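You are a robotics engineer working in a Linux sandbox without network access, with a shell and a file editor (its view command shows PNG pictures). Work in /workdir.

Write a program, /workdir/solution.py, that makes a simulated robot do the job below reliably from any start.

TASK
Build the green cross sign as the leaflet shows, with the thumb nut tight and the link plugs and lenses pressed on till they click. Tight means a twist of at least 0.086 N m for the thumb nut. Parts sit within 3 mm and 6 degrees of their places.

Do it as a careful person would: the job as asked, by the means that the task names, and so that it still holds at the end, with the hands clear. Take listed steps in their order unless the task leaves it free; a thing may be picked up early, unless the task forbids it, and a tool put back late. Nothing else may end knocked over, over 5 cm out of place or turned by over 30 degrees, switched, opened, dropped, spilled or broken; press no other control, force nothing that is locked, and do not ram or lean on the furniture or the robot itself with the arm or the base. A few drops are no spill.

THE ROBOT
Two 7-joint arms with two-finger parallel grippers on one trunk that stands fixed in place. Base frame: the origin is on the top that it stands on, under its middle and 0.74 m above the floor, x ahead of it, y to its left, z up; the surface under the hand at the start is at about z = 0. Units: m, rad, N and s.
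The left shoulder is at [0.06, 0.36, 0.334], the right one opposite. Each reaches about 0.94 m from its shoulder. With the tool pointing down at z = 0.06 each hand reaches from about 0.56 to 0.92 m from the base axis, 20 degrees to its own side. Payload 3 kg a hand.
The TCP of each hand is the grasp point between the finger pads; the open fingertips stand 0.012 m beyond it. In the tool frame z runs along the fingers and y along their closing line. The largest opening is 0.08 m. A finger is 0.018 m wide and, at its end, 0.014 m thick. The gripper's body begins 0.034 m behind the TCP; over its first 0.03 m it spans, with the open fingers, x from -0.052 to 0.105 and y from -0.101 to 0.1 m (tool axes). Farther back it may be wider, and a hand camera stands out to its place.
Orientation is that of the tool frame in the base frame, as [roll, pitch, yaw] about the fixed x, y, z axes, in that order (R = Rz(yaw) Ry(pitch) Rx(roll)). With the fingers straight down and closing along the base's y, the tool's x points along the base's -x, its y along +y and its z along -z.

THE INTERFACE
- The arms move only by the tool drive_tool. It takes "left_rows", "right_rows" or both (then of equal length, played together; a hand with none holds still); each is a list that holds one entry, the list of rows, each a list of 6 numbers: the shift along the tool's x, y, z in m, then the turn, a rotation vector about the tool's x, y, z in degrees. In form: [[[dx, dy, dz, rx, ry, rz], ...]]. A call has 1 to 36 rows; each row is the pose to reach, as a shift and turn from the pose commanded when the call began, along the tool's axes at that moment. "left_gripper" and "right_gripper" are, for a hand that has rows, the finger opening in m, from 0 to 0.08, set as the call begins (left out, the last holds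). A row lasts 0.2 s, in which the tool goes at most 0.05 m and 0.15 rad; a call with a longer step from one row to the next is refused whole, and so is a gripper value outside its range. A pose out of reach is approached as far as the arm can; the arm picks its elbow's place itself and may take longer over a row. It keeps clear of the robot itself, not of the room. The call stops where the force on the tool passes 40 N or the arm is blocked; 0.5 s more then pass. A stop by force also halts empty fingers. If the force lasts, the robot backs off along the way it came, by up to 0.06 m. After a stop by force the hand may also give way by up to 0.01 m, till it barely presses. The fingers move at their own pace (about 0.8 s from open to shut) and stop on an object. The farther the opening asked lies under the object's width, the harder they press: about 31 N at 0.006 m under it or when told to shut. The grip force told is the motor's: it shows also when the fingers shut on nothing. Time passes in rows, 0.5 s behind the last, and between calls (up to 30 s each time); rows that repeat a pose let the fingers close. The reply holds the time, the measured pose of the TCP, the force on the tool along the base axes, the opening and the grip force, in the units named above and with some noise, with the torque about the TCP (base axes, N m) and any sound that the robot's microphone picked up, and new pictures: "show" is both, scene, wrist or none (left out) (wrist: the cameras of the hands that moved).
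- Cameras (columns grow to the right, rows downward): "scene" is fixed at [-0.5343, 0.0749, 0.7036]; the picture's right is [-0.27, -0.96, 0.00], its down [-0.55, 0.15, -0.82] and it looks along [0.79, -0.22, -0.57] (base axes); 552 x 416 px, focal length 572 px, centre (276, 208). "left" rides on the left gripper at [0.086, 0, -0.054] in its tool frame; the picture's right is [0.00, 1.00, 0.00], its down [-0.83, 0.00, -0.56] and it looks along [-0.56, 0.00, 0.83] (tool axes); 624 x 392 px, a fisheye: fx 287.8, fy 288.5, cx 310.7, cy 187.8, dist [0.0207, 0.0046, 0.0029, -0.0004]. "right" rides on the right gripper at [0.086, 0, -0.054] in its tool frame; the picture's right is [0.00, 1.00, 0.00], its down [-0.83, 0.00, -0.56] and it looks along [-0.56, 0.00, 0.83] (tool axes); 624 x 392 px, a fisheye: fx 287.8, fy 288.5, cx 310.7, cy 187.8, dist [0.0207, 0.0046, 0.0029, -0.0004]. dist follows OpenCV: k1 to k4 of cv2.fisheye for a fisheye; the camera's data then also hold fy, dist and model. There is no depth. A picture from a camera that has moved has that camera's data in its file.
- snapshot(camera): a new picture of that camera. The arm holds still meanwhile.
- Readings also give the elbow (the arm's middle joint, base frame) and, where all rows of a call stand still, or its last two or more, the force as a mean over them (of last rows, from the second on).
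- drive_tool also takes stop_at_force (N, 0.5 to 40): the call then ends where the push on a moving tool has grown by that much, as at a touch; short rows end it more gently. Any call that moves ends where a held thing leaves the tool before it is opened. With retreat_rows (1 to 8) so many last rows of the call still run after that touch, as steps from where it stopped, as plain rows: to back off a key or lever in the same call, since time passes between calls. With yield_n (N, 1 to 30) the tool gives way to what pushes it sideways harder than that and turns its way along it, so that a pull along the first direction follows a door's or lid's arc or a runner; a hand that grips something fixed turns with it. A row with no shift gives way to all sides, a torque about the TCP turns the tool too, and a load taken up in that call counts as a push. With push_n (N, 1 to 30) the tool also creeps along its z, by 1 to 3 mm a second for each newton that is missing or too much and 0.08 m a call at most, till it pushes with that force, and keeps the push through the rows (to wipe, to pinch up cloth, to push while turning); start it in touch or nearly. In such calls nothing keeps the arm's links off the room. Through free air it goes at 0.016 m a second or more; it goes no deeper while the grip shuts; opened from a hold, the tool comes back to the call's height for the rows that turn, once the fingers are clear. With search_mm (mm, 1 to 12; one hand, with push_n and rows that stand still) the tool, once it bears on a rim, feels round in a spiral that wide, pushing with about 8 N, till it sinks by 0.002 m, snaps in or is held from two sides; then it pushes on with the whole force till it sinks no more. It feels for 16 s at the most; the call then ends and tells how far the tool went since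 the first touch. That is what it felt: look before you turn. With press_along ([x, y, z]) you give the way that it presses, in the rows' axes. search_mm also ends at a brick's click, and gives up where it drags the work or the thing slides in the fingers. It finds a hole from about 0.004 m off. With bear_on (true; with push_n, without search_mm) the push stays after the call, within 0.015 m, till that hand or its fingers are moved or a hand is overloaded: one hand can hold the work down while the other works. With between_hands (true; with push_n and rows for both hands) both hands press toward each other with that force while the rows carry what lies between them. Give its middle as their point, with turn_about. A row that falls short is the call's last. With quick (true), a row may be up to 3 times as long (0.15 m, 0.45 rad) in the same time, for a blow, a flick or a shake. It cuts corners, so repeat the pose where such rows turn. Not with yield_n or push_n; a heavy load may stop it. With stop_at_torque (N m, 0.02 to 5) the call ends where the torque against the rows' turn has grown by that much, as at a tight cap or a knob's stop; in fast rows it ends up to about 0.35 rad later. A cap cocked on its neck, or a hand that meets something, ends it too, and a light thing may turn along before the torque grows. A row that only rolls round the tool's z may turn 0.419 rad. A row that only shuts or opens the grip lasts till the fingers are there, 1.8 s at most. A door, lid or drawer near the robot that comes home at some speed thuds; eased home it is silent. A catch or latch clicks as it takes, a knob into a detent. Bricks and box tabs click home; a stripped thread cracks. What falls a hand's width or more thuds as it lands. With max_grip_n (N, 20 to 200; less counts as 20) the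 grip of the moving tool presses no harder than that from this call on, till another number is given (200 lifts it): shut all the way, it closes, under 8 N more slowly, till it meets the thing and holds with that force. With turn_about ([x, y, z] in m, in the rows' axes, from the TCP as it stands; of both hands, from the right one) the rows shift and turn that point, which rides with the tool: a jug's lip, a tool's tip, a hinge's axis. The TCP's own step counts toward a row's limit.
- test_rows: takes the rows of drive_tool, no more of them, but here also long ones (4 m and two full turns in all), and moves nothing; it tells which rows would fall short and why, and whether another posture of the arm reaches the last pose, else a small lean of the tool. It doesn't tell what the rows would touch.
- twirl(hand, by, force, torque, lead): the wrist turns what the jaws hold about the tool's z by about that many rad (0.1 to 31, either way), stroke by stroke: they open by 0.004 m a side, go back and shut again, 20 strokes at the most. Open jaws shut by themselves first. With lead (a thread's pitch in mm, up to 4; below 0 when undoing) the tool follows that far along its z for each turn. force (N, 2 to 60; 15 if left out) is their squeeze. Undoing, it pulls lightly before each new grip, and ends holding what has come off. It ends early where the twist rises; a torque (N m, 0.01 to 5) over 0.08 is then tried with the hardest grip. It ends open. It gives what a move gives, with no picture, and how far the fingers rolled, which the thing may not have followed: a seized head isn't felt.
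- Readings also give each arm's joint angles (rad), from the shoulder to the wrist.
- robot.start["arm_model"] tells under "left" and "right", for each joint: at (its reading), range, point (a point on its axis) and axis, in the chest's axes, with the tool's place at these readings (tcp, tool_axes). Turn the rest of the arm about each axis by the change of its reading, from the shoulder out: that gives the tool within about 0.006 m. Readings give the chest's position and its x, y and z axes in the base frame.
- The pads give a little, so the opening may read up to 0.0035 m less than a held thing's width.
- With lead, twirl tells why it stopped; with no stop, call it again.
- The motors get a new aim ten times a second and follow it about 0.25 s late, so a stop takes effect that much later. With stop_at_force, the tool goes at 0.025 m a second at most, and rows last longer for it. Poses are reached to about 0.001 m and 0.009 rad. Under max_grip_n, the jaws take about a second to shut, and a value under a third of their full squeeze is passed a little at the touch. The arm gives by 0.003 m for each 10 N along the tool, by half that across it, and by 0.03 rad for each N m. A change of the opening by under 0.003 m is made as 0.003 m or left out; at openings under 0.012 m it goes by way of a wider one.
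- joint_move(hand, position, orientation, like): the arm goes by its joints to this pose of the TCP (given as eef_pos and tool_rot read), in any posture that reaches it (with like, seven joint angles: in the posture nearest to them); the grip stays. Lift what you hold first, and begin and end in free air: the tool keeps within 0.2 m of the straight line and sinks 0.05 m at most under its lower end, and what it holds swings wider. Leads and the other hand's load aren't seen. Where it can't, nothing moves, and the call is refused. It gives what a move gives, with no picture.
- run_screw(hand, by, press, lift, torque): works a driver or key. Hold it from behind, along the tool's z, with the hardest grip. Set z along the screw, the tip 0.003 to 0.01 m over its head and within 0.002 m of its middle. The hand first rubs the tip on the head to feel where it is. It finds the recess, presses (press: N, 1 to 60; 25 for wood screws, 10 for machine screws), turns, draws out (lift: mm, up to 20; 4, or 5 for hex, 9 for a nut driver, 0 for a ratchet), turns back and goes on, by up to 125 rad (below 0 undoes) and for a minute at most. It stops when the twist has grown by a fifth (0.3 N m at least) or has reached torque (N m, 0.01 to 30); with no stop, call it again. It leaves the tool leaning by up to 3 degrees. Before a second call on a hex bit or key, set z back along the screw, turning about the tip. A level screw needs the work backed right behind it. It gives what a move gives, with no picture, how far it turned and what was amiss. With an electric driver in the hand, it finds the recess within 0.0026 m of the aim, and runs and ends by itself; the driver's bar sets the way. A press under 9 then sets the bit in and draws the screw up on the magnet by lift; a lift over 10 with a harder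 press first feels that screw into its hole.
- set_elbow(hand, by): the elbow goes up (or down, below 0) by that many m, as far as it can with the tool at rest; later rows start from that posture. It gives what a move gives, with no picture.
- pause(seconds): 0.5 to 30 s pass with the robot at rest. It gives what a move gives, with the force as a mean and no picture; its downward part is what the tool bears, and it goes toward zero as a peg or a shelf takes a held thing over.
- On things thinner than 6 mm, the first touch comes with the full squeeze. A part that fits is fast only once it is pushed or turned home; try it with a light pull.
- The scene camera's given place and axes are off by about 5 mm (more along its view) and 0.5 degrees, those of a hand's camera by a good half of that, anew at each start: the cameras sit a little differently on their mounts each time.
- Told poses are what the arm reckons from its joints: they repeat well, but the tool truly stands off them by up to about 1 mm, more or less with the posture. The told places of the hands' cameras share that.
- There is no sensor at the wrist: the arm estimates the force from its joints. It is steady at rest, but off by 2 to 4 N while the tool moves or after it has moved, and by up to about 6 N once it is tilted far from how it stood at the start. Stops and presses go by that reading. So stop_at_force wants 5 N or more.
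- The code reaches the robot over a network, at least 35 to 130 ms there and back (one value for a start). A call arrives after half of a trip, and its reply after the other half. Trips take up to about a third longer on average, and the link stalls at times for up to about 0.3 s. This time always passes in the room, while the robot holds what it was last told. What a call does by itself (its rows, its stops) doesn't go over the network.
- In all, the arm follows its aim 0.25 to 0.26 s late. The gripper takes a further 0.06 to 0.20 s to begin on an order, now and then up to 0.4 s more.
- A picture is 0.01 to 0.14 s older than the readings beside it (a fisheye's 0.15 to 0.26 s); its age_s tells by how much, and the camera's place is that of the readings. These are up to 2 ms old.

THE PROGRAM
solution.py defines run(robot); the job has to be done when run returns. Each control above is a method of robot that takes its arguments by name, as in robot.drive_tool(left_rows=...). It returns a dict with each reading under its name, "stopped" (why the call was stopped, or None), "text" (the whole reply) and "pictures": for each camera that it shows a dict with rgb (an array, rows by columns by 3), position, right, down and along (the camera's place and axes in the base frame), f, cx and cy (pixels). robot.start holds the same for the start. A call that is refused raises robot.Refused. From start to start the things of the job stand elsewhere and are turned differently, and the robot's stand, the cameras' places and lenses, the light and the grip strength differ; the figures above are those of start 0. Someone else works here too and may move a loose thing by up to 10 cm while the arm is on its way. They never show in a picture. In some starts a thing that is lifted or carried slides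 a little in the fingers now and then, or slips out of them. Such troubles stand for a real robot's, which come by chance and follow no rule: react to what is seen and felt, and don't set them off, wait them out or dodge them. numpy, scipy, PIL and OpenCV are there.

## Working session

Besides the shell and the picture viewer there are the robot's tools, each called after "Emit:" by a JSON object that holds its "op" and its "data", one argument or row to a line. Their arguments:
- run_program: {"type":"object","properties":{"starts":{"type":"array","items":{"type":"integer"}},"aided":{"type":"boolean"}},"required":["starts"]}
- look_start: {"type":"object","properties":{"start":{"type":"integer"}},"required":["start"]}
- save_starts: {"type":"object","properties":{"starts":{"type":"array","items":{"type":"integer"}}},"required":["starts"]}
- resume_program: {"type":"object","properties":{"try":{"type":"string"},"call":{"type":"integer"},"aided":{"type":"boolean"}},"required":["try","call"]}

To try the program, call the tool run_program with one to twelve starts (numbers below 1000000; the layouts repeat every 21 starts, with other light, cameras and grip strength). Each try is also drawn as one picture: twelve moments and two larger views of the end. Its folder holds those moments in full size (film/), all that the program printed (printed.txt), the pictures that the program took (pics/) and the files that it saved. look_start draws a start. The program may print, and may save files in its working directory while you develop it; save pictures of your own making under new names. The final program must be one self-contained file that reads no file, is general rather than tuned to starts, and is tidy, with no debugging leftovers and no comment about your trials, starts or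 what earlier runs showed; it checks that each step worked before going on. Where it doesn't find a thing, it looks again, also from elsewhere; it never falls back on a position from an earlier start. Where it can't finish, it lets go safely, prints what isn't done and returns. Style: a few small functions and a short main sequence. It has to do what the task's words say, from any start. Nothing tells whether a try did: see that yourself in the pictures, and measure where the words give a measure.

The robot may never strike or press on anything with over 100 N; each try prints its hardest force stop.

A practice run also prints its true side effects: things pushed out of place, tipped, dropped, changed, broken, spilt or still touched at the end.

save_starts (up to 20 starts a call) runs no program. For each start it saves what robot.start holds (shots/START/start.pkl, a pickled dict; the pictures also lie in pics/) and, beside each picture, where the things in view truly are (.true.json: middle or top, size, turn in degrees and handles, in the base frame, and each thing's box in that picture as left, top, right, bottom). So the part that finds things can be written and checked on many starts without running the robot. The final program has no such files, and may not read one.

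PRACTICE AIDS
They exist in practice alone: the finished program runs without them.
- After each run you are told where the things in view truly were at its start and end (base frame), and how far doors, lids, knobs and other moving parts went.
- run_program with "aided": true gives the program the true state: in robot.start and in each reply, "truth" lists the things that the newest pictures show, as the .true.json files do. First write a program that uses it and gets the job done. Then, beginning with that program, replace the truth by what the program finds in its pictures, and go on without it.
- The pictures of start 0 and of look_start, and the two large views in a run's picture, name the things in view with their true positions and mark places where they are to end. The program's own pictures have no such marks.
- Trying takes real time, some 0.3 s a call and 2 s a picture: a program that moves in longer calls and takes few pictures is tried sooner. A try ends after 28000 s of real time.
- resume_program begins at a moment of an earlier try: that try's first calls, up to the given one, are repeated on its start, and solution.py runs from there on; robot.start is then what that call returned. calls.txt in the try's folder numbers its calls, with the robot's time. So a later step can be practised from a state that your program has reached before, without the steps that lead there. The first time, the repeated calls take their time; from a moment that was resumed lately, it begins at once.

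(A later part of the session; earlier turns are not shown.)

Emit:
{"op": "run_program", "data": {
  "starts": [151,152,153,154,155,156,157,158,159,160,161,162]
}}

```text
start 151: the program ran to its end; ended at 1447 s after 775 calls; force stops 0; side effects: none; picture: runs/045_start151/film.png
truly, at the start (base frame, m): driver block middle [0.13, -0.108, 0.006], turned -155.0 degrees; light module middle [0.171, -0.048, 0.006], turned -52.0 degrees; light module middle [0.209, -0.303, 0.006], turned -180.0 degrees; light module middle [0.124, -0.233, 0.006], turned 147.0 degrees; light module middle [0.305, 0.183, 0.006], turned 109.0 degrees; thumb nut middle [0.249, -0.056, 0.007], turned 121.0 degrees; square lens middle [0.397, -0.417, 0.021], turned 72.0 degrees; link plug middle [0.236, 0.041, 0.006], turned 110.0 degrees; long lens middle [0.484, -0.318, 0.021], turned 33.0 degrees; link plug middle [0.302, 0.054, 0.006], turned 18.0 degrees; long lens middle [0.529, -0.394, 0.021], turned 38.0 degrees; link plug middle [0.058, 0.101, 0.006], turned -71.0 degrees; long lens middle [0.561, -0.238, 0.021], turned 32.0 degrees; link plug middle [0.1, -0.056, 0.006], turned -112.0 degrees; long lens middle [0.748, -0.287, 0.021], turned 2.0 degrees; sign leaflet middle [0.539, 0.022, 0.133], turned -47.0 degrees
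truly, at the end (base frame, m): light module middle [0.308, -0.222, 0.028], turned -136.0 degrees; square lens middle [0.358, -0.173, 0.038], turned -135.0 degrees; long lens middle [0.408, -0.222, 0.038], turned -45.0 degrees; long lens middle [0.308, -0.222, 0.038], turned -135.0 degrees; long lens middle [0.408, -0.123, 0.038], turned 45.0 degrees; long lens middle [0.308, -0.123, 0.038], turned 135.0 degrees
Going on after a setback: a driver block slipped out of the fingers.
Going on after a setback: the fingers did not shut on the thumb nut.
Going on after a setback: the link plug cannot be handled as was planned.

start 152: the program ran to its end; ended at 1416 s after 756 calls; force stops 0; side effects: none; picture: runs/045_start152/film.png
truly, at the start (base frame, m): driver block middle [0.147, -0.13, 0.006], turned 90.0 degrees; light module middle [0.15, -0.241, 0.006], turned 103.0 degrees; light module middle [0.235, -0.014, 0.006], turned -39.0 degrees; light module middle [0.255, 0.048, 0.006], turned -68.0 degrees; light module middle [0.308, 0.074, 0.006], turned -45.0 degrees; thumb nut middle [0.044, -0.228, 0.007], turned 47.0 degrees; square lens middle [0.463, -0.345, 0.021], turned -131.0 degrees; link plug middle [0.111, 0.142, 0.006], turned -176.0 degrees; long lens middle [0.244, -0.335, 0.021], turned 153.0 degrees; long lens middle [0.395, -0.428, 0.021], turned 49.0 degrees; link plug middle [0.193, -0.053, 0.006], turned 135.0 degrees; long lens middle [0.571, -0.244, 0.021], turned 58.0 degrees; link plug middle [0.325, 0.192, 0.006], turned 81.0 degrees; long lens middle [0.631, -0.303, 0.021], turned 45.0 degrees; sign leaflet middle [0.553, 0.009, 0.133], turned -45.0 degrees; side panel middle [0.61, -0.418, 0.046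], turned -135.0 degrees
truly, at the end (base frame, m): light module middle [0.308, -0.223, 0.028], turned -135.0 degrees; square lens middle [0.358, -0.173, 0.038], turned -135.0 degrees; link plug middle [0.338, -0.193, 0.036], turned 45.0 degrees; long lens middle [0.308, -0.222, 0.038], turned -136.0 degrees; long lens middle [0.408, -0.222, 0.038], turned -45.0 degrees; long lens middle [0.408, -0.123, 0.038], turned 45.0 degrees; link plug middle [0.378, -0.152, 0.036], turned 45.0 degrees; long lens middle [0.308, -0.123, 0.038], turned 135.0 degrees
Going on after a setback: the fingers did not shut on the driver block.
Going on after a setback: the thumb nut cannot be handled as was planned.
Going on after a setback: a long lens slipped out of the fingers.
Going on after a setback: the long lens does not lie as it seemed to.

start 153: the program ran to its end; ended at 1479 s after 778 calls; force stops 0; side effects: none; picture: runs/045_start153/film.png
truly, at the start (base frame, m): driver block middle [0.045, 0.164, 0.006], turned 37.0 degrees; light module middle [0.176, -0.025, 0.006], turned -40.0 degrees; light module middle [0.159, -0.126, 0.006], turned -66.0 degrees; light module middle [0.258, 0.052, 0.006], turned -41.0 degrees; light module middle [0.242, 0.0, 0.006], turned 129.0 degrees; square lens middle [0.348, -0.499, 0.021], turned 46.0 degrees; link plug middle [0.234, -0.278, 0.006], turned 146.0 degrees; long lens middle [0.494, -0.347, 0.021], turned 88.0 degrees; link plug middle [0.293, 0.089, 0.006], turned -60.0 degrees; long lens middle [0.289, -0.367, 0.021], turned -176.0 degrees; link plug middle [0.095, -0.201, 0.006], turned 94.0 degrees; long lens middle [0.556, -0.238, 0.021], turned 11.0 degrees; link plug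 middle [0.335, 0.14, 0.006], turned -117.0 degrees; long lens middle [0.765, -0.26, 0.021], turned -150.0 degrees; sign leaflet middle [0.571, 0.01, 0.133], turned -45.0 degrees; side panel middle [0.61, -0.418, 0.046], turned -135.0 degrees
truly, at the end (base frame, m): light module middle [0.308, -0.222, 0.028], turned -135.0 degrees; square lens middle [0.358, -0.173, 0.038], turned 135.0 degrees; long lens middle [0.408, -0.123, 0.038], turned 45.0 degrees; long lens middle [0.308, -0.222, 0.038], turned -135.0 degrees; long lens middle [0.308, -0.123, 0.038], turned 135.0 degrees; long lens middle [0.408, -0.222, 0.038], turned -45.0 degrees
Going on after a setback: the thumb nut cannot be handled as was planned.
Going on after a setback: the link plug cannot be handled as was planned.
Going on after a setback: a link plug slipped out of the fingers.
Going on after a setback: the link plug is not where it was.

start 154: the program ran to its end; ended at 1383 s after 734 calls; force stops 0; side effects: none; picture: runs/045_start154/film.png
truly, at the start (base frame, m): driver block middle [0.385, -0.397, 0.006], turned 40.0 degrees; light module middle [0.063, 0.144, 0.006], turned 122.0 degrees; light module middle [0.341, 0.208, 0.006], turned 107.0 degrees; light module middle [0.301, 0.139, 0.006], turned -179.0 degrees; light module middle [0.299, 0.017, 0.006], turned 37.0 degrees; thumb nut middle [0.258, -0.07, 0.007], turned -42.0 degrees; square lens middle [0.181, -0.242, 0.021], turned -24.0 degrees; link plug middle [0.188, -0.039, 0.006], turned 72.0 degrees; long lens middle [0.493, -0.314, 0.021], turned 19.0 degrees; link plug middle [0.148, -0.086, 0.006], turned 48.0 degrees; long lens middle [0.334, -0.518, 0.021], turned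 -47.0 degrees; link plug middle [0.426, -0.026, 0.006], turned -22.0 degrees; long lens middle [0.573, -0.241, 0.021], turned 49.0 degrees; link plug middle [0.473, -0.078, 0.006], turned 149.0 degrees; long lens middle [0.635, -0.293, 0.021], turned 32.0 degrees; sign leaflet middle [0.551, 0.021, 0.133], turned -45.0 degrees
truly, at the end (base frame, m): light module middle [0.308, -0.222, 0.028], turned -135.0 degrees; square lens middle [0.358, -0.173, 0.038], turned 135.0 degrees; long lens middle [0.408, -0.123, 0.038], turned 45.0 degrees; long lens middle [0.308, -0.123, 0.038], turned 135.0 degrees; long lens middle [0.408, -0.222, 0.038], turned -45.0 degrees; long lens middle [0.308, -0.222, 0.038], turned -135.0 degrees
Going on after a setback: the fingers did not shut on the link plug.
Going on after a setback: the long lens does not lie as it seemed to.

start 155: the program ran to its end; ended at 1347 s after 731 calls; force stops 0; side effects: none; picture: runs/045_start155/film.png
truly, at the start (base frame, m): driver block middle [0.084, -0.225, 0.006], turned -95.0 degrees; light module middle [0.173, -0.245, 0.006], turned 67.0 degrees; light module middle [0.208, 0.003, 0.006], turned -52.0 degrees; light module middle [0.275, 0.047, 0.006], turned 77.0 degrees; light module middle [0.268, 0.183, 0.006], turned 119.0 degrees; thumb nut middle [0.174, -0.031, 0.007], turned 157.0 degrees; square lens middle [0.282, -0.425, 0.021], turned 172.0 degrees; link plug middle [0.145, -0.152, 0.006], turned -159.0 degrees; long lens middle [0.495, -0.337, 0.021], turned 123.0 degrees; link plug middle [0.26, -0.055, 0.006], turned 26.0 degrees; long lens middle [0.378, -0.476, 0.021], turned -139.0 degrees; link plug middle [0.097, 0.125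, 0.006], turned 94.0 degrees; long lens middle [0.57, -0.22, 0.021], turned 145.0 degrees; link plug middle [0.344, 0.027, 0.006], turned 57.0 degrees; long lens middle [0.615, -0.305, 0.021], turned 44.0 degrees; sign leaflet middle [0.561, 0.02, 0.133], turned -45.0 degrees
truly, at the end (base frame, m): light module middle [0.308, -0.222, 0.028], turned -135.0 degrees; square lens middle [0.358, -0.173, 0.038], turned -45.0 degrees; long lens middle [0.408, -0.222, 0.038], turned -45.0 degrees; long lens middle [0.308, -0.123, 0.038], turned 135.0 degrees; long lens middle [0.408, -0.123, 0.038], turned 45.0 degrees; long lens middle [0.308, -0.222, 0.038], turned -135.0 degrees
Going on after a setback: the link plug cannot be handled as was planned.

start 156: the program ran to its end; ended at 1450 s after 828 calls; force stops 0; side effects: none; picture: runs/045_start156/film.png
truly, at the start (base frame, m): driver block middle [0.07, -0.069, 0.006], turned 160.0 degrees; light module middle [0.162, -0.276, 0.006], turned 106.0 degrees; light module middle [0.2, -0.021, 0.006], turned -40.0 degrees; light module middle [0.295, 0.11, 0.006], turned 27.0 degrees; light module middle [0.365, 0.226, 0.006], turned -60.0 degrees; thumb nut middle [0.261, -0.058, 0.007], turned -128.0 degrees; square lens middle [0.288, -0.423, 0.021], turned 44.0 degrees; link plug middle [0.117, -0.189, 0.006], turned 86.0 degrees; long lens middle [0.589, -0.27, 0.021], turned -59.0 degrees; link plug middle [0.317, 0.042, 0.006], turned -146.0 degrees; long lens middle [0.521, -0.393, 0.021], turned 56.0 degrees; link plug middle [0.073, 0.09, 0.006], turned 111.0 degrees; long lens middle [0.407, -0.507, 0.021], turned 109.0 degrees; long lens middle [0.717, -0.246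, 0.021], turned 44.0 degrees; sign leaflet middle [0.557, 0.013, 0.133], turned -45.0 degrees; side panel middle [0.61, -0.418, 0.046], turned -135.0 degrees
truly, at the end (base frame, m): light module middle [0.308, -0.223, 0.028], turned -136.0 degrees; square lens middle [0.358, -0.173, 0.038], turned -135.0 degrees; long lens middle [0.408, -0.123, 0.038], turned 45.0 degrees; long lens middle [0.308, -0.222, 0.038], turned -135.0 degrees; long lens middle [0.408, -0.222, 0.038], turned -45.0 degrees; long lens middle [0.308, -0.123, 0.038], turned 135.0 degrees
Going on after a setback: the light module cannot be handled as was planned.
Going on after a setback: the link plug is not where it was.
Going on after a setback: the link plug is not where it was.
Going on after a setback: the long lens does not lie as it seemed to.

start 157: the program ran to its end; ended at 1370 s after 720 calls; force stops 0; side effects: none; picture: runs/045_start157/film.png
truly, at the start (base frame, m): driver block middle [0.1, -0.116, 0.006], turned 52.0 degrees; light module middle [0.176, -0.026, 0.006], turned -54.0 degrees; light module middle [0.279, 0.052, 0.006], turned -73.0 degrees; light module middle [0.249, -0.015, 0.006], turned -45.0 degrees; light module middle [0.136, -0.164, 0.006], turned 49.0 degrees; thumb nut middle [0.145, -0.293, 0.007], turned -169.0 degrees; square lens middle [0.437, -0.337, 0.021], turned 41.0 degrees; link plug middle [0.224, 0.206, 0.006], turned -2.0 degrees; long lens middle [0.284, -0.383, 0.021], turned -53.0 degrees; link plug middle [0.404, 0.205, 0.006], turned -11.0 degrees; long lens middle [0.526, -0.378, 0.021], turned 30.0 degrees; link plug middle [0.164, -0.092, 0.006], turned 138.0 degrees; long lens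 middle [0.532, -0.252, 0.021], turned 47.0 degrees; link plug middle [0.157, 0.211, 0.006], turned 47.0 degrees; long lens middle [0.611, -0.298, 0.021], turned 57.0 degrees; sign leaflet middle [0.569, 0.002, 0.133], turned -43.0 degrees
truly, at the end (base frame, m): light module middle [0.308, -0.222, 0.028], turned -135.0 degrees; square lens middle [0.358, -0.173, 0.038], turned 45.0 degrees; long lens middle [0.408, -0.222, 0.038], turned -45.0 degrees; long lens middle [0.308, -0.222, 0.038], turned -135.0 degrees; long lens middle [0.408, -0.123, 0.038], turned 45.0 degrees; long lens middle [0.308, -0.123, 0.038], turned 135.0 degrees
Going on after a setback: no thumb nut can be grasped where it lies.
Going on after a setback: no thumb nut can be grasped where it lies.
Going on after a setback: the thumb nut cannot be handled as was planned.

start 158: the program ran to its end; ended at 1959 s after 1100 calls; force stops 0; side effects: none; picture: runs/045_start158/film.png
truly, at the start (base frame, m): driver block middle [0.181, -0.118, 0.006], turned -141.0 degrees; light module middle [0.239, 0.206, 0.006], turned -55.0 degrees; light module middle [0.191, -0.265, 0.006], turned 68.0 degrees; light module middle [0.279, -0.014, 0.006], turned 28.0 degrees; light module middle [0.269, 0.055, 0.006], turned 51.0 degrees; thumb nut middle [0.145, -0.192, 0.007], turned 174.0 degrees; square lens middle [0.391, -0.491, 0.021], turned 148.0 degrees; link plug middle [0.287, 0.138, 0.006], turned 172.0 degrees; long lens middle [0.504, -0.298, 0.021], turned 58.0 degrees; link plug middle [0.425, -0.032, 0.006], turned -45.0 degrees; long lens middle [0.254, -0.344, 0.021], turned 24.0 degrees; link plug middle [0.183, -0.033, 0.006], turned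 55.0 degrees; long lens middle [0.317, -0.438, 0.021], turned 42.0 degrees; link plug middle [0.099, 0.144, 0.006], turned -77.0 degrees; long lens middle [0.634, -0.256, 0.021], turned 44.0 degrees; sign leaflet middle [0.551, 0.021, 0.133], turned -45.0 degrees
truly, at the end (base frame, m): light module middle [0.308, -0.222, 0.028], turned -135.0 degrees; square lens middle [0.358, -0.173, 0.038], turned -45.0 degrees; long lens middle [0.408, -0.123, 0.038], turned 45.0 degrees; long lens middle [0.308, -0.123, 0.038], turned 135.0 degrees; long lens middle [0.308, -0.222, 0.038], turned -135.0 degrees; long lens middle [0.408, -0.222, 0.038], turned -45.0 degrees
Going on after a setback: a driver block slipped out of the fingers.
Going on after a setback: a light module slipped out of the fingers.
Going on after a setback: a light module slipped out of the fingers.
Going on after a setback: the link plug is not where it was.
Going on after a setback: the link plug is not where it was.
Going on after a setback: the link plug is not where it was.
Going on after a setback: a link plug slipped out of the fingers.
Going on after a setback: a long lens slipped out of the fingers.

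start 159: the program ran to its end; ended at 1549 s after 903 calls; force stops 0; side effects: none; picture: runs/045_start159/film.png
truly, at the start (base frame, m): driver block middle [0.054, -0.092, 0.006], turned 137.0 degrees; light module middle [0.154, -0.078, 0.006], turned -65.0 degrees; light module middle [0.273, 0.216, 0.006], turned -136.0 degrees; light module middle [0.222, -0.016, 0.006], turned 146.0 degrees; light module middle [0.328, 0.062, 0.006], turned -50.0 degrees; thumb nut middle [0.388, 0.202, 0.007], turned 123.0 degrees; square lens middle [0.529, -0.346, 0.021], turned 96.0 degrees; link plug middle [0.158, 0.203, 0.006], turned 88.0 degrees; long lens middle [0.256, -0.347, 0.021], turned -61.0 degrees; link plug middle [0.063, 0.099, 0.006], turned -116.0 degrees; long lens middle [0.429, -0.399, 0.021], turned 118.0 degrees; link plug middle [0.089, 0.198, 0.006], turned 142.0 degrees; long lens middle [0.561, -0.216, 0.021], turned 36.0 degrees; link plug middle [0.272, 0.025, 0.006], turned -140.0 degrees; long lens middle [0.708, -0.256, 0.021], turned -105.0 degrees; sign leaflet middle [0.551, 0.021, 0.133], turned -45.0 degrees
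truly, at the end (base frame, m): light module middle [0.308, -0.222, 0.028], turned -135.0 degrees; square lens middle [0.358, -0.173, 0.038], turned 45.0 degrees; long lens middle [0.308, -0.222, 0.038], turned -135.0 degrees; long lens middle [0.408, -0.123, 0.038], turned 45.0 degrees; long lens middle [0.308, -0.123, 0.038], turned 135.0 degrees; long lens middle [0.408, -0.222, 0.038], turned -45.0 degrees
Going on after a setback: a light module slipped out of the fingers.
Going on after a setback: the link plug is not where it was.
Going on after a setback: the link plug is not where it was.
Going on after a setback: a square lens slipped out of the fingers.

start 160: the program ran to its end; ended at 2034 s after 1118 calls; force stops 0; side effects: none; picture: runs/045_start160/film.png
truly, at the start (base frame, m): driver block middle [0.171, -0.106, 0.006], turned -41.0 degrees; light module middle [0.267, -0.002, 0.006], turned 134.0 degrees; light module middle [0.18, -0.307, 0.006], turned -126.0 degrees; light module middle [0.257, 0.189, 0.006], turned -65.0 degrees; light module middle [0.329, 0.159, 0.006], turned -127.0 degrees; square lens middle [0.302, -0.499, 0.021], turned 72.0 degrees; link plug middle [0.181, -0.004, 0.006], turned -137.0 degrees; long lens middle [0.491, -0.293, 0.021], turned 131.0 degrees; link plug middle [0.327, 0.049, 0.006], turned -141.0 degrees; long lens middle [0.554, -0.376, 0.021], turned 34.0 degrees; link plug middle [0.239, -0.074, 0.006], turned -104.0 degrees; long lens middle [0.574, -0.236, 0.021], turned 62.0 degrees; link plug middle [0.133, -0.187, 0.006], turned 75.0 degrees; long lens middle [0.633, -0.298, 0.021], turned 46.0 degrees; sign leaflet middle [0.551, 0.021, 0.133], turned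 -45.0 degrees; side panel middle [0.61, -0.418, 0.046], turned -135.0 degrees
truly, at the end (base frame, m): light module middle [0.308, -0.223, 0.028], turned -135.0 degrees; square lens middle [0.358, -0.173, 0.038], turned -135.0 degrees; link plug middle [0.378, -0.153, 0.036], turned 45.0 degrees; long lens middle [0.308, -0.123, 0.038], turned 135.0 degrees; long lens middle [0.308, -0.222, 0.038], turned -135.0 degrees; link plug middle [0.338, -0.193, 0.036], turned 45.0 degrees; long lens middle [0.408, -0.123, 0.038], turned 45.0 degrees; long lens middle [0.408, -0.222, 0.038], turned -45.0 degrees
Going on after a setback: something is in the way of the left hand.
Going on after a setback: the light module cannot be handled as was planned.
Going on after a setback: the light module is not where it was.
Going on after a setback: the link plug cannot be handled as was planned.
Going on after a setback: the fingers met something on their way to the link plug.
Going on after a setback: the fingers met something on their way to the link plug.
Going on after a setback: the fingers met something on their way to the link plug.
Going on after a setback: the fingers met something on their way to the link plug.
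Going on after a setback: the fingers met something on their way to the link plug.
Going on after a setback: the fingers met something on their way to the link plug.
Going on after a setback: the fingers met something on their way to the link plug.
Going on after a setback: the fingers met something on their way to the link plug.
Going on after a setback: the fingers met something on their way to the link plug.
Going on after a setback: the long lens does not lie as it seemed to.
Going on after a setback: a long lens slipped out of the fingers.

start 161: the program ran to its end; ended at 1967 s after 1171 calls; force stops 0; side effects: none; picture: runs/045_start161/film.png
truly, at the start (base frame, m): driver block middle [0.163, -0.122, 0.006], turned -51.0 degrees; light module middle [0.177, -0.048, 0.006], turned -58.0 degrees; light module middle [0.153, -0.244, 0.006], turned 100.0 degrees; light module middle [0.249, 0.174, 0.006], turned -77.0 degrees; light module middle [0.271, 0.081, 0.006], turned -122.0 degrees; thumb nut middle [0.273, -0.322, 0.007], turned -83.0 degrees; square lens middle [0.445, -0.376, 0.021], turned -53.0 degrees; link plug middle [0.043, -0.075, 0.006], turned -180.0 degrees; long lens middle [0.219, -0.399, 0.021], turned -164.0 degrees; link plug middle [0.305, -0.005, 0.006], turned 79.0 degrees; long lens middle [0.739, -0.268, 0.021], turned 140.0 degrees; link plug middle [0.069, 0.157, 0.006], turned 108.0 degrees; long lens middle [0.515, -0.269, 0.021], turned 36.0 degrees; link plug middle [0.225, 0.003, 0.006], turned 74.0 degrees; long lens middle [0.577, -0.346, 0.021], turned 46.0 degrees; sign leaflet middle [0.525, 0.046, 0.133], turned -46.0 degrees
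truly, at the end (base frame, m): light module middle [0.308, -0.222, 0.028], turned -135.0 degrees; square lens middle [0.358, -0.173, 0.038], turned -45.0 degrees; long lens middle [0.408, -0.222, 0.038], turned -45.0 degrees; long lens middle [0.308, -0.123, 0.038], turned 135.0 degrees; long lens middle [0.408, -0.123, 0.038], turned 45.0 degrees; long lens middle [0.308, -0.222, 0.038], turned -135.0 degrees
Going on after a setback: a light module slipped out of the fingers.
Going on after a setback: the link plug is not where it was.
Going on after a setback: the right arm finds no free way to [0.05 0.15 0.07].
Going on after a setback: a link plug slipped out of the fingers.
Going on after a setback: a long lens slipped out of the fingers.
Going on after a setback: a long lens slipped out of the fingers.
Going on after a setback: a long lens slipped out of the fingers.
Going on after a setback: the long lens does not lie as it seemed to.
Going on after a setback: a long lens slipped out of the fingers.

start 162: the program ran to its end; ended at 1516 s after 802 calls; force stops 0; side effects: none; picture: runs/045_start162/film.png
truly, at the start (base frame, m): driver block middle [0.078, -0.202, 0.006], turned -98.0 degrees; light module middle [0.31, 0.071, 0.006], turned -24.0 degrees; light module middle [0.179, -0.28, 0.006], turned 36.0 degrees; light module middle [0.227, -0.013, 0.006], turned -56.0 degrees; light module middle [0.279, 0.168, 0.006], turned -50.0 degrees; thumb nut middle [0.236, 0.147, 0.007], turned -67.0 degrees; square lens middle [0.445, -0.457, 0.021], turned -120.0 degrees; link plug middle [0.148, -0.037, 0.006], turned -105.0 degrees; long lens middle [0.285, -0.338, 0.021], turned 141.0 degrees; link plug middle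 [0.359, 0.185, 0.006], turned -171.0 degrees; long lens middle [0.54, -0.362, 0.021], turned 36.0 degrees; link plug middle [0.208, -0.081, 0.006], turned 1.0 degrees; long lens middle [0.588, -0.243, 0.021], turned 38.0 degrees; link plug middle [0.207, 0.115, 0.014], turned -44.0 degrees; long lens middle [0.735, -0.224, 0.021], turned -47.0 degrees; sign leaflet middle [0.551, 0.021, 0.133], turned -45.0 degrees
truly, at the end (base frame, m): light module middle [0.308, -0.222, 0.028], turned -135.0 degrees; square lens middle [0.358, -0.173, 0.038], turned -45.0 degrees; long lens middle [0.308, -0.222, 0.038], turned -135.0 degrees; long lens middle [0.308, -0.123, 0.038], turned 135.0 degrees; long lens middle [0.408, -0.123, 0.038], turned 45.0 degrees; long lens middle [0.408, -0.222, 0.038], turned -45.0 degrees
Going on after a setback: a driver block slipped out of the fingers.
Going on after a setback: the link plug cannot be handled as was planned.
Going on after a setback: the left arm finds no free way to [0.24 0.01 0.06].
Going on after a setback: the left arm finds no free way to [ 0.2  -0.14  0.07].
Going on after a setback: the left arm finds no free way to [0.21 0.02 0.06].
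```

```bash
cd /workdir && cat tmp/fin.py; ls
```

```text
from off import *
runs=[r.split('/')[1] for a in sys.argv[1:] for r in sorted(glob.glob(f'runs/{a}' if '_' in a else f'runs/{a}_*'))]
for run in runs:
    D=[{k:d[k] for k in('n','truth','mine')} for f in sorted(glob.glob(f'/workdir/runs/{run}/pics*.pkl')) for d in load(f)]
    last={}; base=None
    for d in D:
        for t in d['truth'] or []:
            if 'base' in t['name'] or 'sign' in t['name'] and 'leaflet' not in t['name']: base=t
        for p in D[-1]['mine']['parts']:
            if p['fitted']:
                for t in true_parts(d):
                    if t.kind.name==p['kind'] and norm(t.place-p['pose'][:3,3])<.012: last[p['kind'],tuple(p['pose'][:3,3].round(3))]=(d['n'],step_between(p['pose'],t.turned_like(p['pose'])),t.tilt)
    s=''
    for k in KIT:
        R=[v for (n,_),v in last.items() if n==k.name]
        if R: s+=f" {short(k)}{len(R)}: {max(norm(v[1][:2]) for v in R)*1e3:.1f} z{max((v[1][2] for v in R),key=abs)*1e3:.1f} y{max(abs(v[1][5]) for v in R)/DEG:.0f} t{max(v[2] for v in R)} |"
    print(run[4:],s)
log.txt
mk.sh
mkfinal.sh
pics
runs
shots
solution.py
src
start0
tmp
```

```bash
cd /workdir && OMP_NUM_THREADS=1 python3 tmp/under.py 045; cat tmp/under.py; ls runs/045_start160 | head; grep -c . runs/045_start160/calls.txt; grep -il "stopped because\|not done\|isn't done" runs/045_*/printed.txt; sed -n '/^def fit_one/,$p' solution.py
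```

```text
151 668_right.json twirls 3
152 586_right.json twirls 3
153 690_right.json twirls 3
154 /640_left.json twirls 3
155 /641_left.json twirls 3
156 /721_left.json twirls 2
157 561_right.json twirls 3
158 949_right.json twirls 3
159 /811_left.json twirls 3
160 /964_left.json twirls 2
161 776_right.json twirls 3
162 700_right.json twirls 3
from off import *
import json,re
run=sys.argv[1]; tiles=[]
for R in sorted(glob.glob(f'runs/{run}_start*'),key=lambda r:int(r.split('start')[1])):
    s=int(R.split('start')[1]); base=shift(.3311,-.2747,.006) if s%21==18 else shift(.3578,-.1727,.006)@turn('z',45*DEG)
    best=None
    for f in sorted(glob.glob(R+'/pics/*.json')):
        j=json.load(open(f))
        if 'fy' not in j: continue
        p=np.array(j['position']); t=p[:2]+.086*unit(np.array(j['along'][:2]))
        if norm(t-base[:2,3])<.011 and .18<p[2]<.215: best=f,j
    f,j=best; j['rgb']=cv2.imread(f.replace('json','png'))[...,::-1]
    v=View(types.SimpleNamespace(mount=np.eye(4)),j,np.array([[5,5,5,.01]]))
    c=v.project(base[None,:3,3]+[0,0,.03])[0]
    im=cv2.getRectSubPix(np.ascontiguousarray(j['rgb'][...,::-1]),(300,200),(float(c[0]),float(max(c[1],100))))
    im=cv2.resize(im,None,fx=1.5,fy=1.5,interpolation=cv2.INTER_CUBIC); cv2.putText(im,str(s),(4,18),0,.6,(255,255,0),2); tiles.append(im)
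    calls=open(R+'/calls.txt').read()
    print(s,f[-14:],'twirls',calls.count('twirl'))
while len(tiles)%3: tiles.append(tiles[0]*0)
cv2.imwrite('tmp/a.png',np.vstack([np.hstack(tiles[i:i+3]) for i in range(0,len(tiles),3)]))
calls.txt
film
film.png
pics
printed.txt
solution.py
1115
def fit_one(cell, kind):
    """Takes step after step, each from how things stand then, till one more part of this kind is fitted."""
    wanted, fetches, setbacks, mishaps = cell.bench.wanted(kind), 0, 0, []
    for _ in range(80):
        holding = [arm for arm in cell.arms if arm.part]
        try:
            if mishaps:
                track_down(cell, *mishaps.pop())
            elif holding:
                carry_on(cell, holding[0], kind)
            else:
                fetches += 1
                fetch(cell, kind, fetches - 1)
        except (Setback, cell.robot.Refused) as setback:
            setbacks += 1
            if setbacks > 24:
                raise
            print(f"Going on after a setback: {setback}.")
            if isinstance(setback, Mishap):
                mishaps.append((setback.kind, setback.place))
        if cell.bench.wanted(kind) < wanted:
            return
    raise Setback(f"the {kind.name} could not be brought to its seat")


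def withdraw(cell):
    """Puts down what the hands still hold and takes them clear; one may have to go before the other can."""
    for arm in sorted(cell.arms, key=lambda arm: not arm.part) * 2:
        with suppress(Setback, cell.robot.Refused):
            if arm.part:
                lay_aside(cell, arm)
            cell.park(arm)


def run(robot):
    cell = Cell(robot)
    try:
        survey(cell)
        for kind, count in KIT.items():
            for _ in range(count):
                fit_one(cell, kind)
    except (Setback, robot.Refused) as setback:
        missing = ", ".join(f"{kind.name} ({cell.bench.wanted(kind)})" for kind in KIT if cell.bench.wanted(kind))
        print(f"Stopped because {setback}. Not fitted: {missing}.")
    withdraw(cell)
```

View /workdir/tmp/a.png

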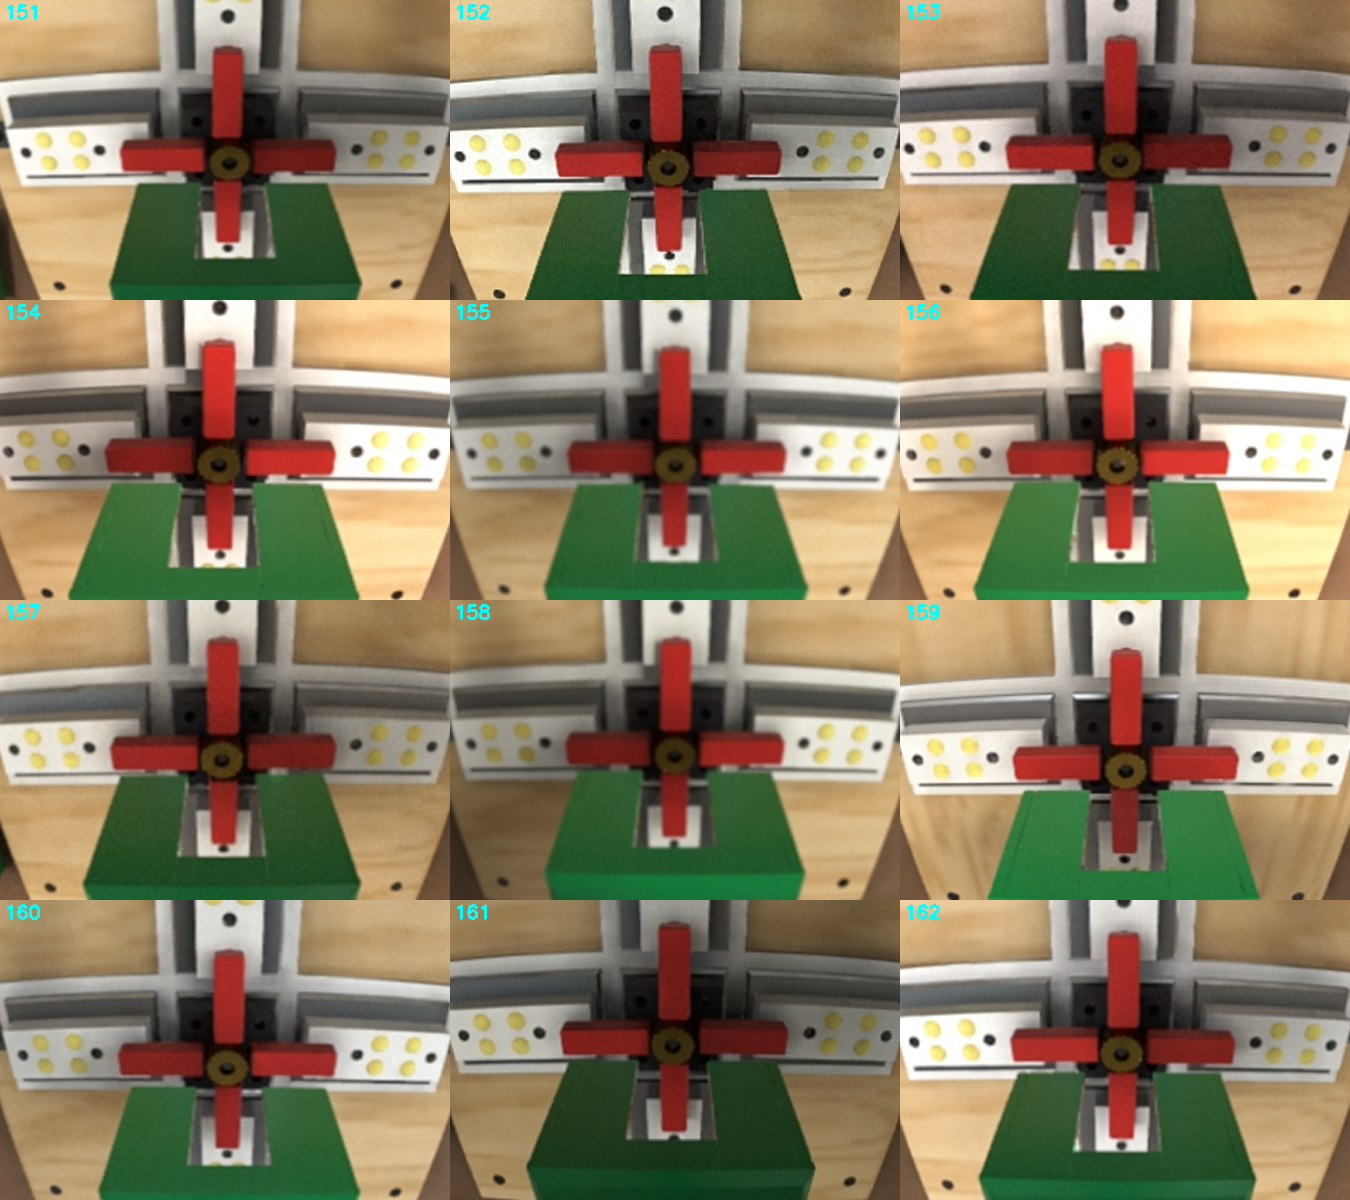

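```bash
cd /workdir && cmp solution.py runs/045_start160/solution.py && echo same; cat runs/045_*/printed.txt | sed 's/\[.*//' | sort | uniq -c | sort -rn; echo; grep -c slipped runs/045_*/printed.txt; echo; head -5 runs/045_start160/calls.txt; grep -n "fingers met" solution.py; ls runs/045_start160/pics | wc -l; grep -n -i "stop" runs/045_start160/calls.txt | cut -c1-220 | head -60
```

```text
same
      9 Going on after a setback: the link plug is not where it was.
      9 Going on after a setback: the fingers met something on their way to the link plug.
      7 Going on after a setback: a long lens slipped out of the fingers.
      5 Going on after a setback: the long lens does not lie as it seemed to.
      5 Going on after a setback: the link plug cannot be handled as was planned.
      4 Going on after a setback: a light module slipped out of the fingers.
      3 Going on after a setback: the thumb nut cannot be handled as was planned.
      3 Going on after a setback: the left arm finds no free way to 
      3 Going on after a setback: a link plug slipped out of the fingers.
      3 Going on after a setback: a driver block slipped out of the fingers.
      2 Going on after a setback: the light module cannot be handled as was planned.
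      2 Going on after a setback: no thumb nut can be grasped where it lies.
      1 Going on after a setback: the right arm finds no free way to 
      1 Going on after a setback: the light module is not where it was.
      1 Going on after a setback: the fingers did not shut on the thumb nut.
      1 Going on after a setback: the fingers did not shut on the link plug.
      1 Going on after a setback: the fingers did not shut on the driver block.
      1 Going on after a setback: something is in the way of the left hand.
      1 Going on after a setback: a square lens slipped out of the fingers.

runs/045_start151/printed.txt:1
runs/045_start152/printed.txt:1
runs/045_start153/printed.txt:1
runs/045_start154/printed.txt:0
runs/045_start155/printed.txt:0
runs/045_start156/printed.txt:0
runs/045_start157/printed.txt:0
runs/045_start158/printed.txt:5
runs/045_start159/printed.txt:2
runs/045_start160/printed.txt:1
runs/045_start161/printed.txt:6
runs/045_start162/printed.txt:1

1 1.0 s drive_tool
2 2.1 s drive_tool
3 3.6 s joint_move
4 5.0 s joint_move
5 6.9 s joint_move
1738:            raise Mishap(f"the fingers met something on their way to the {part.kind.name}", part.kind, part.place)
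310
```

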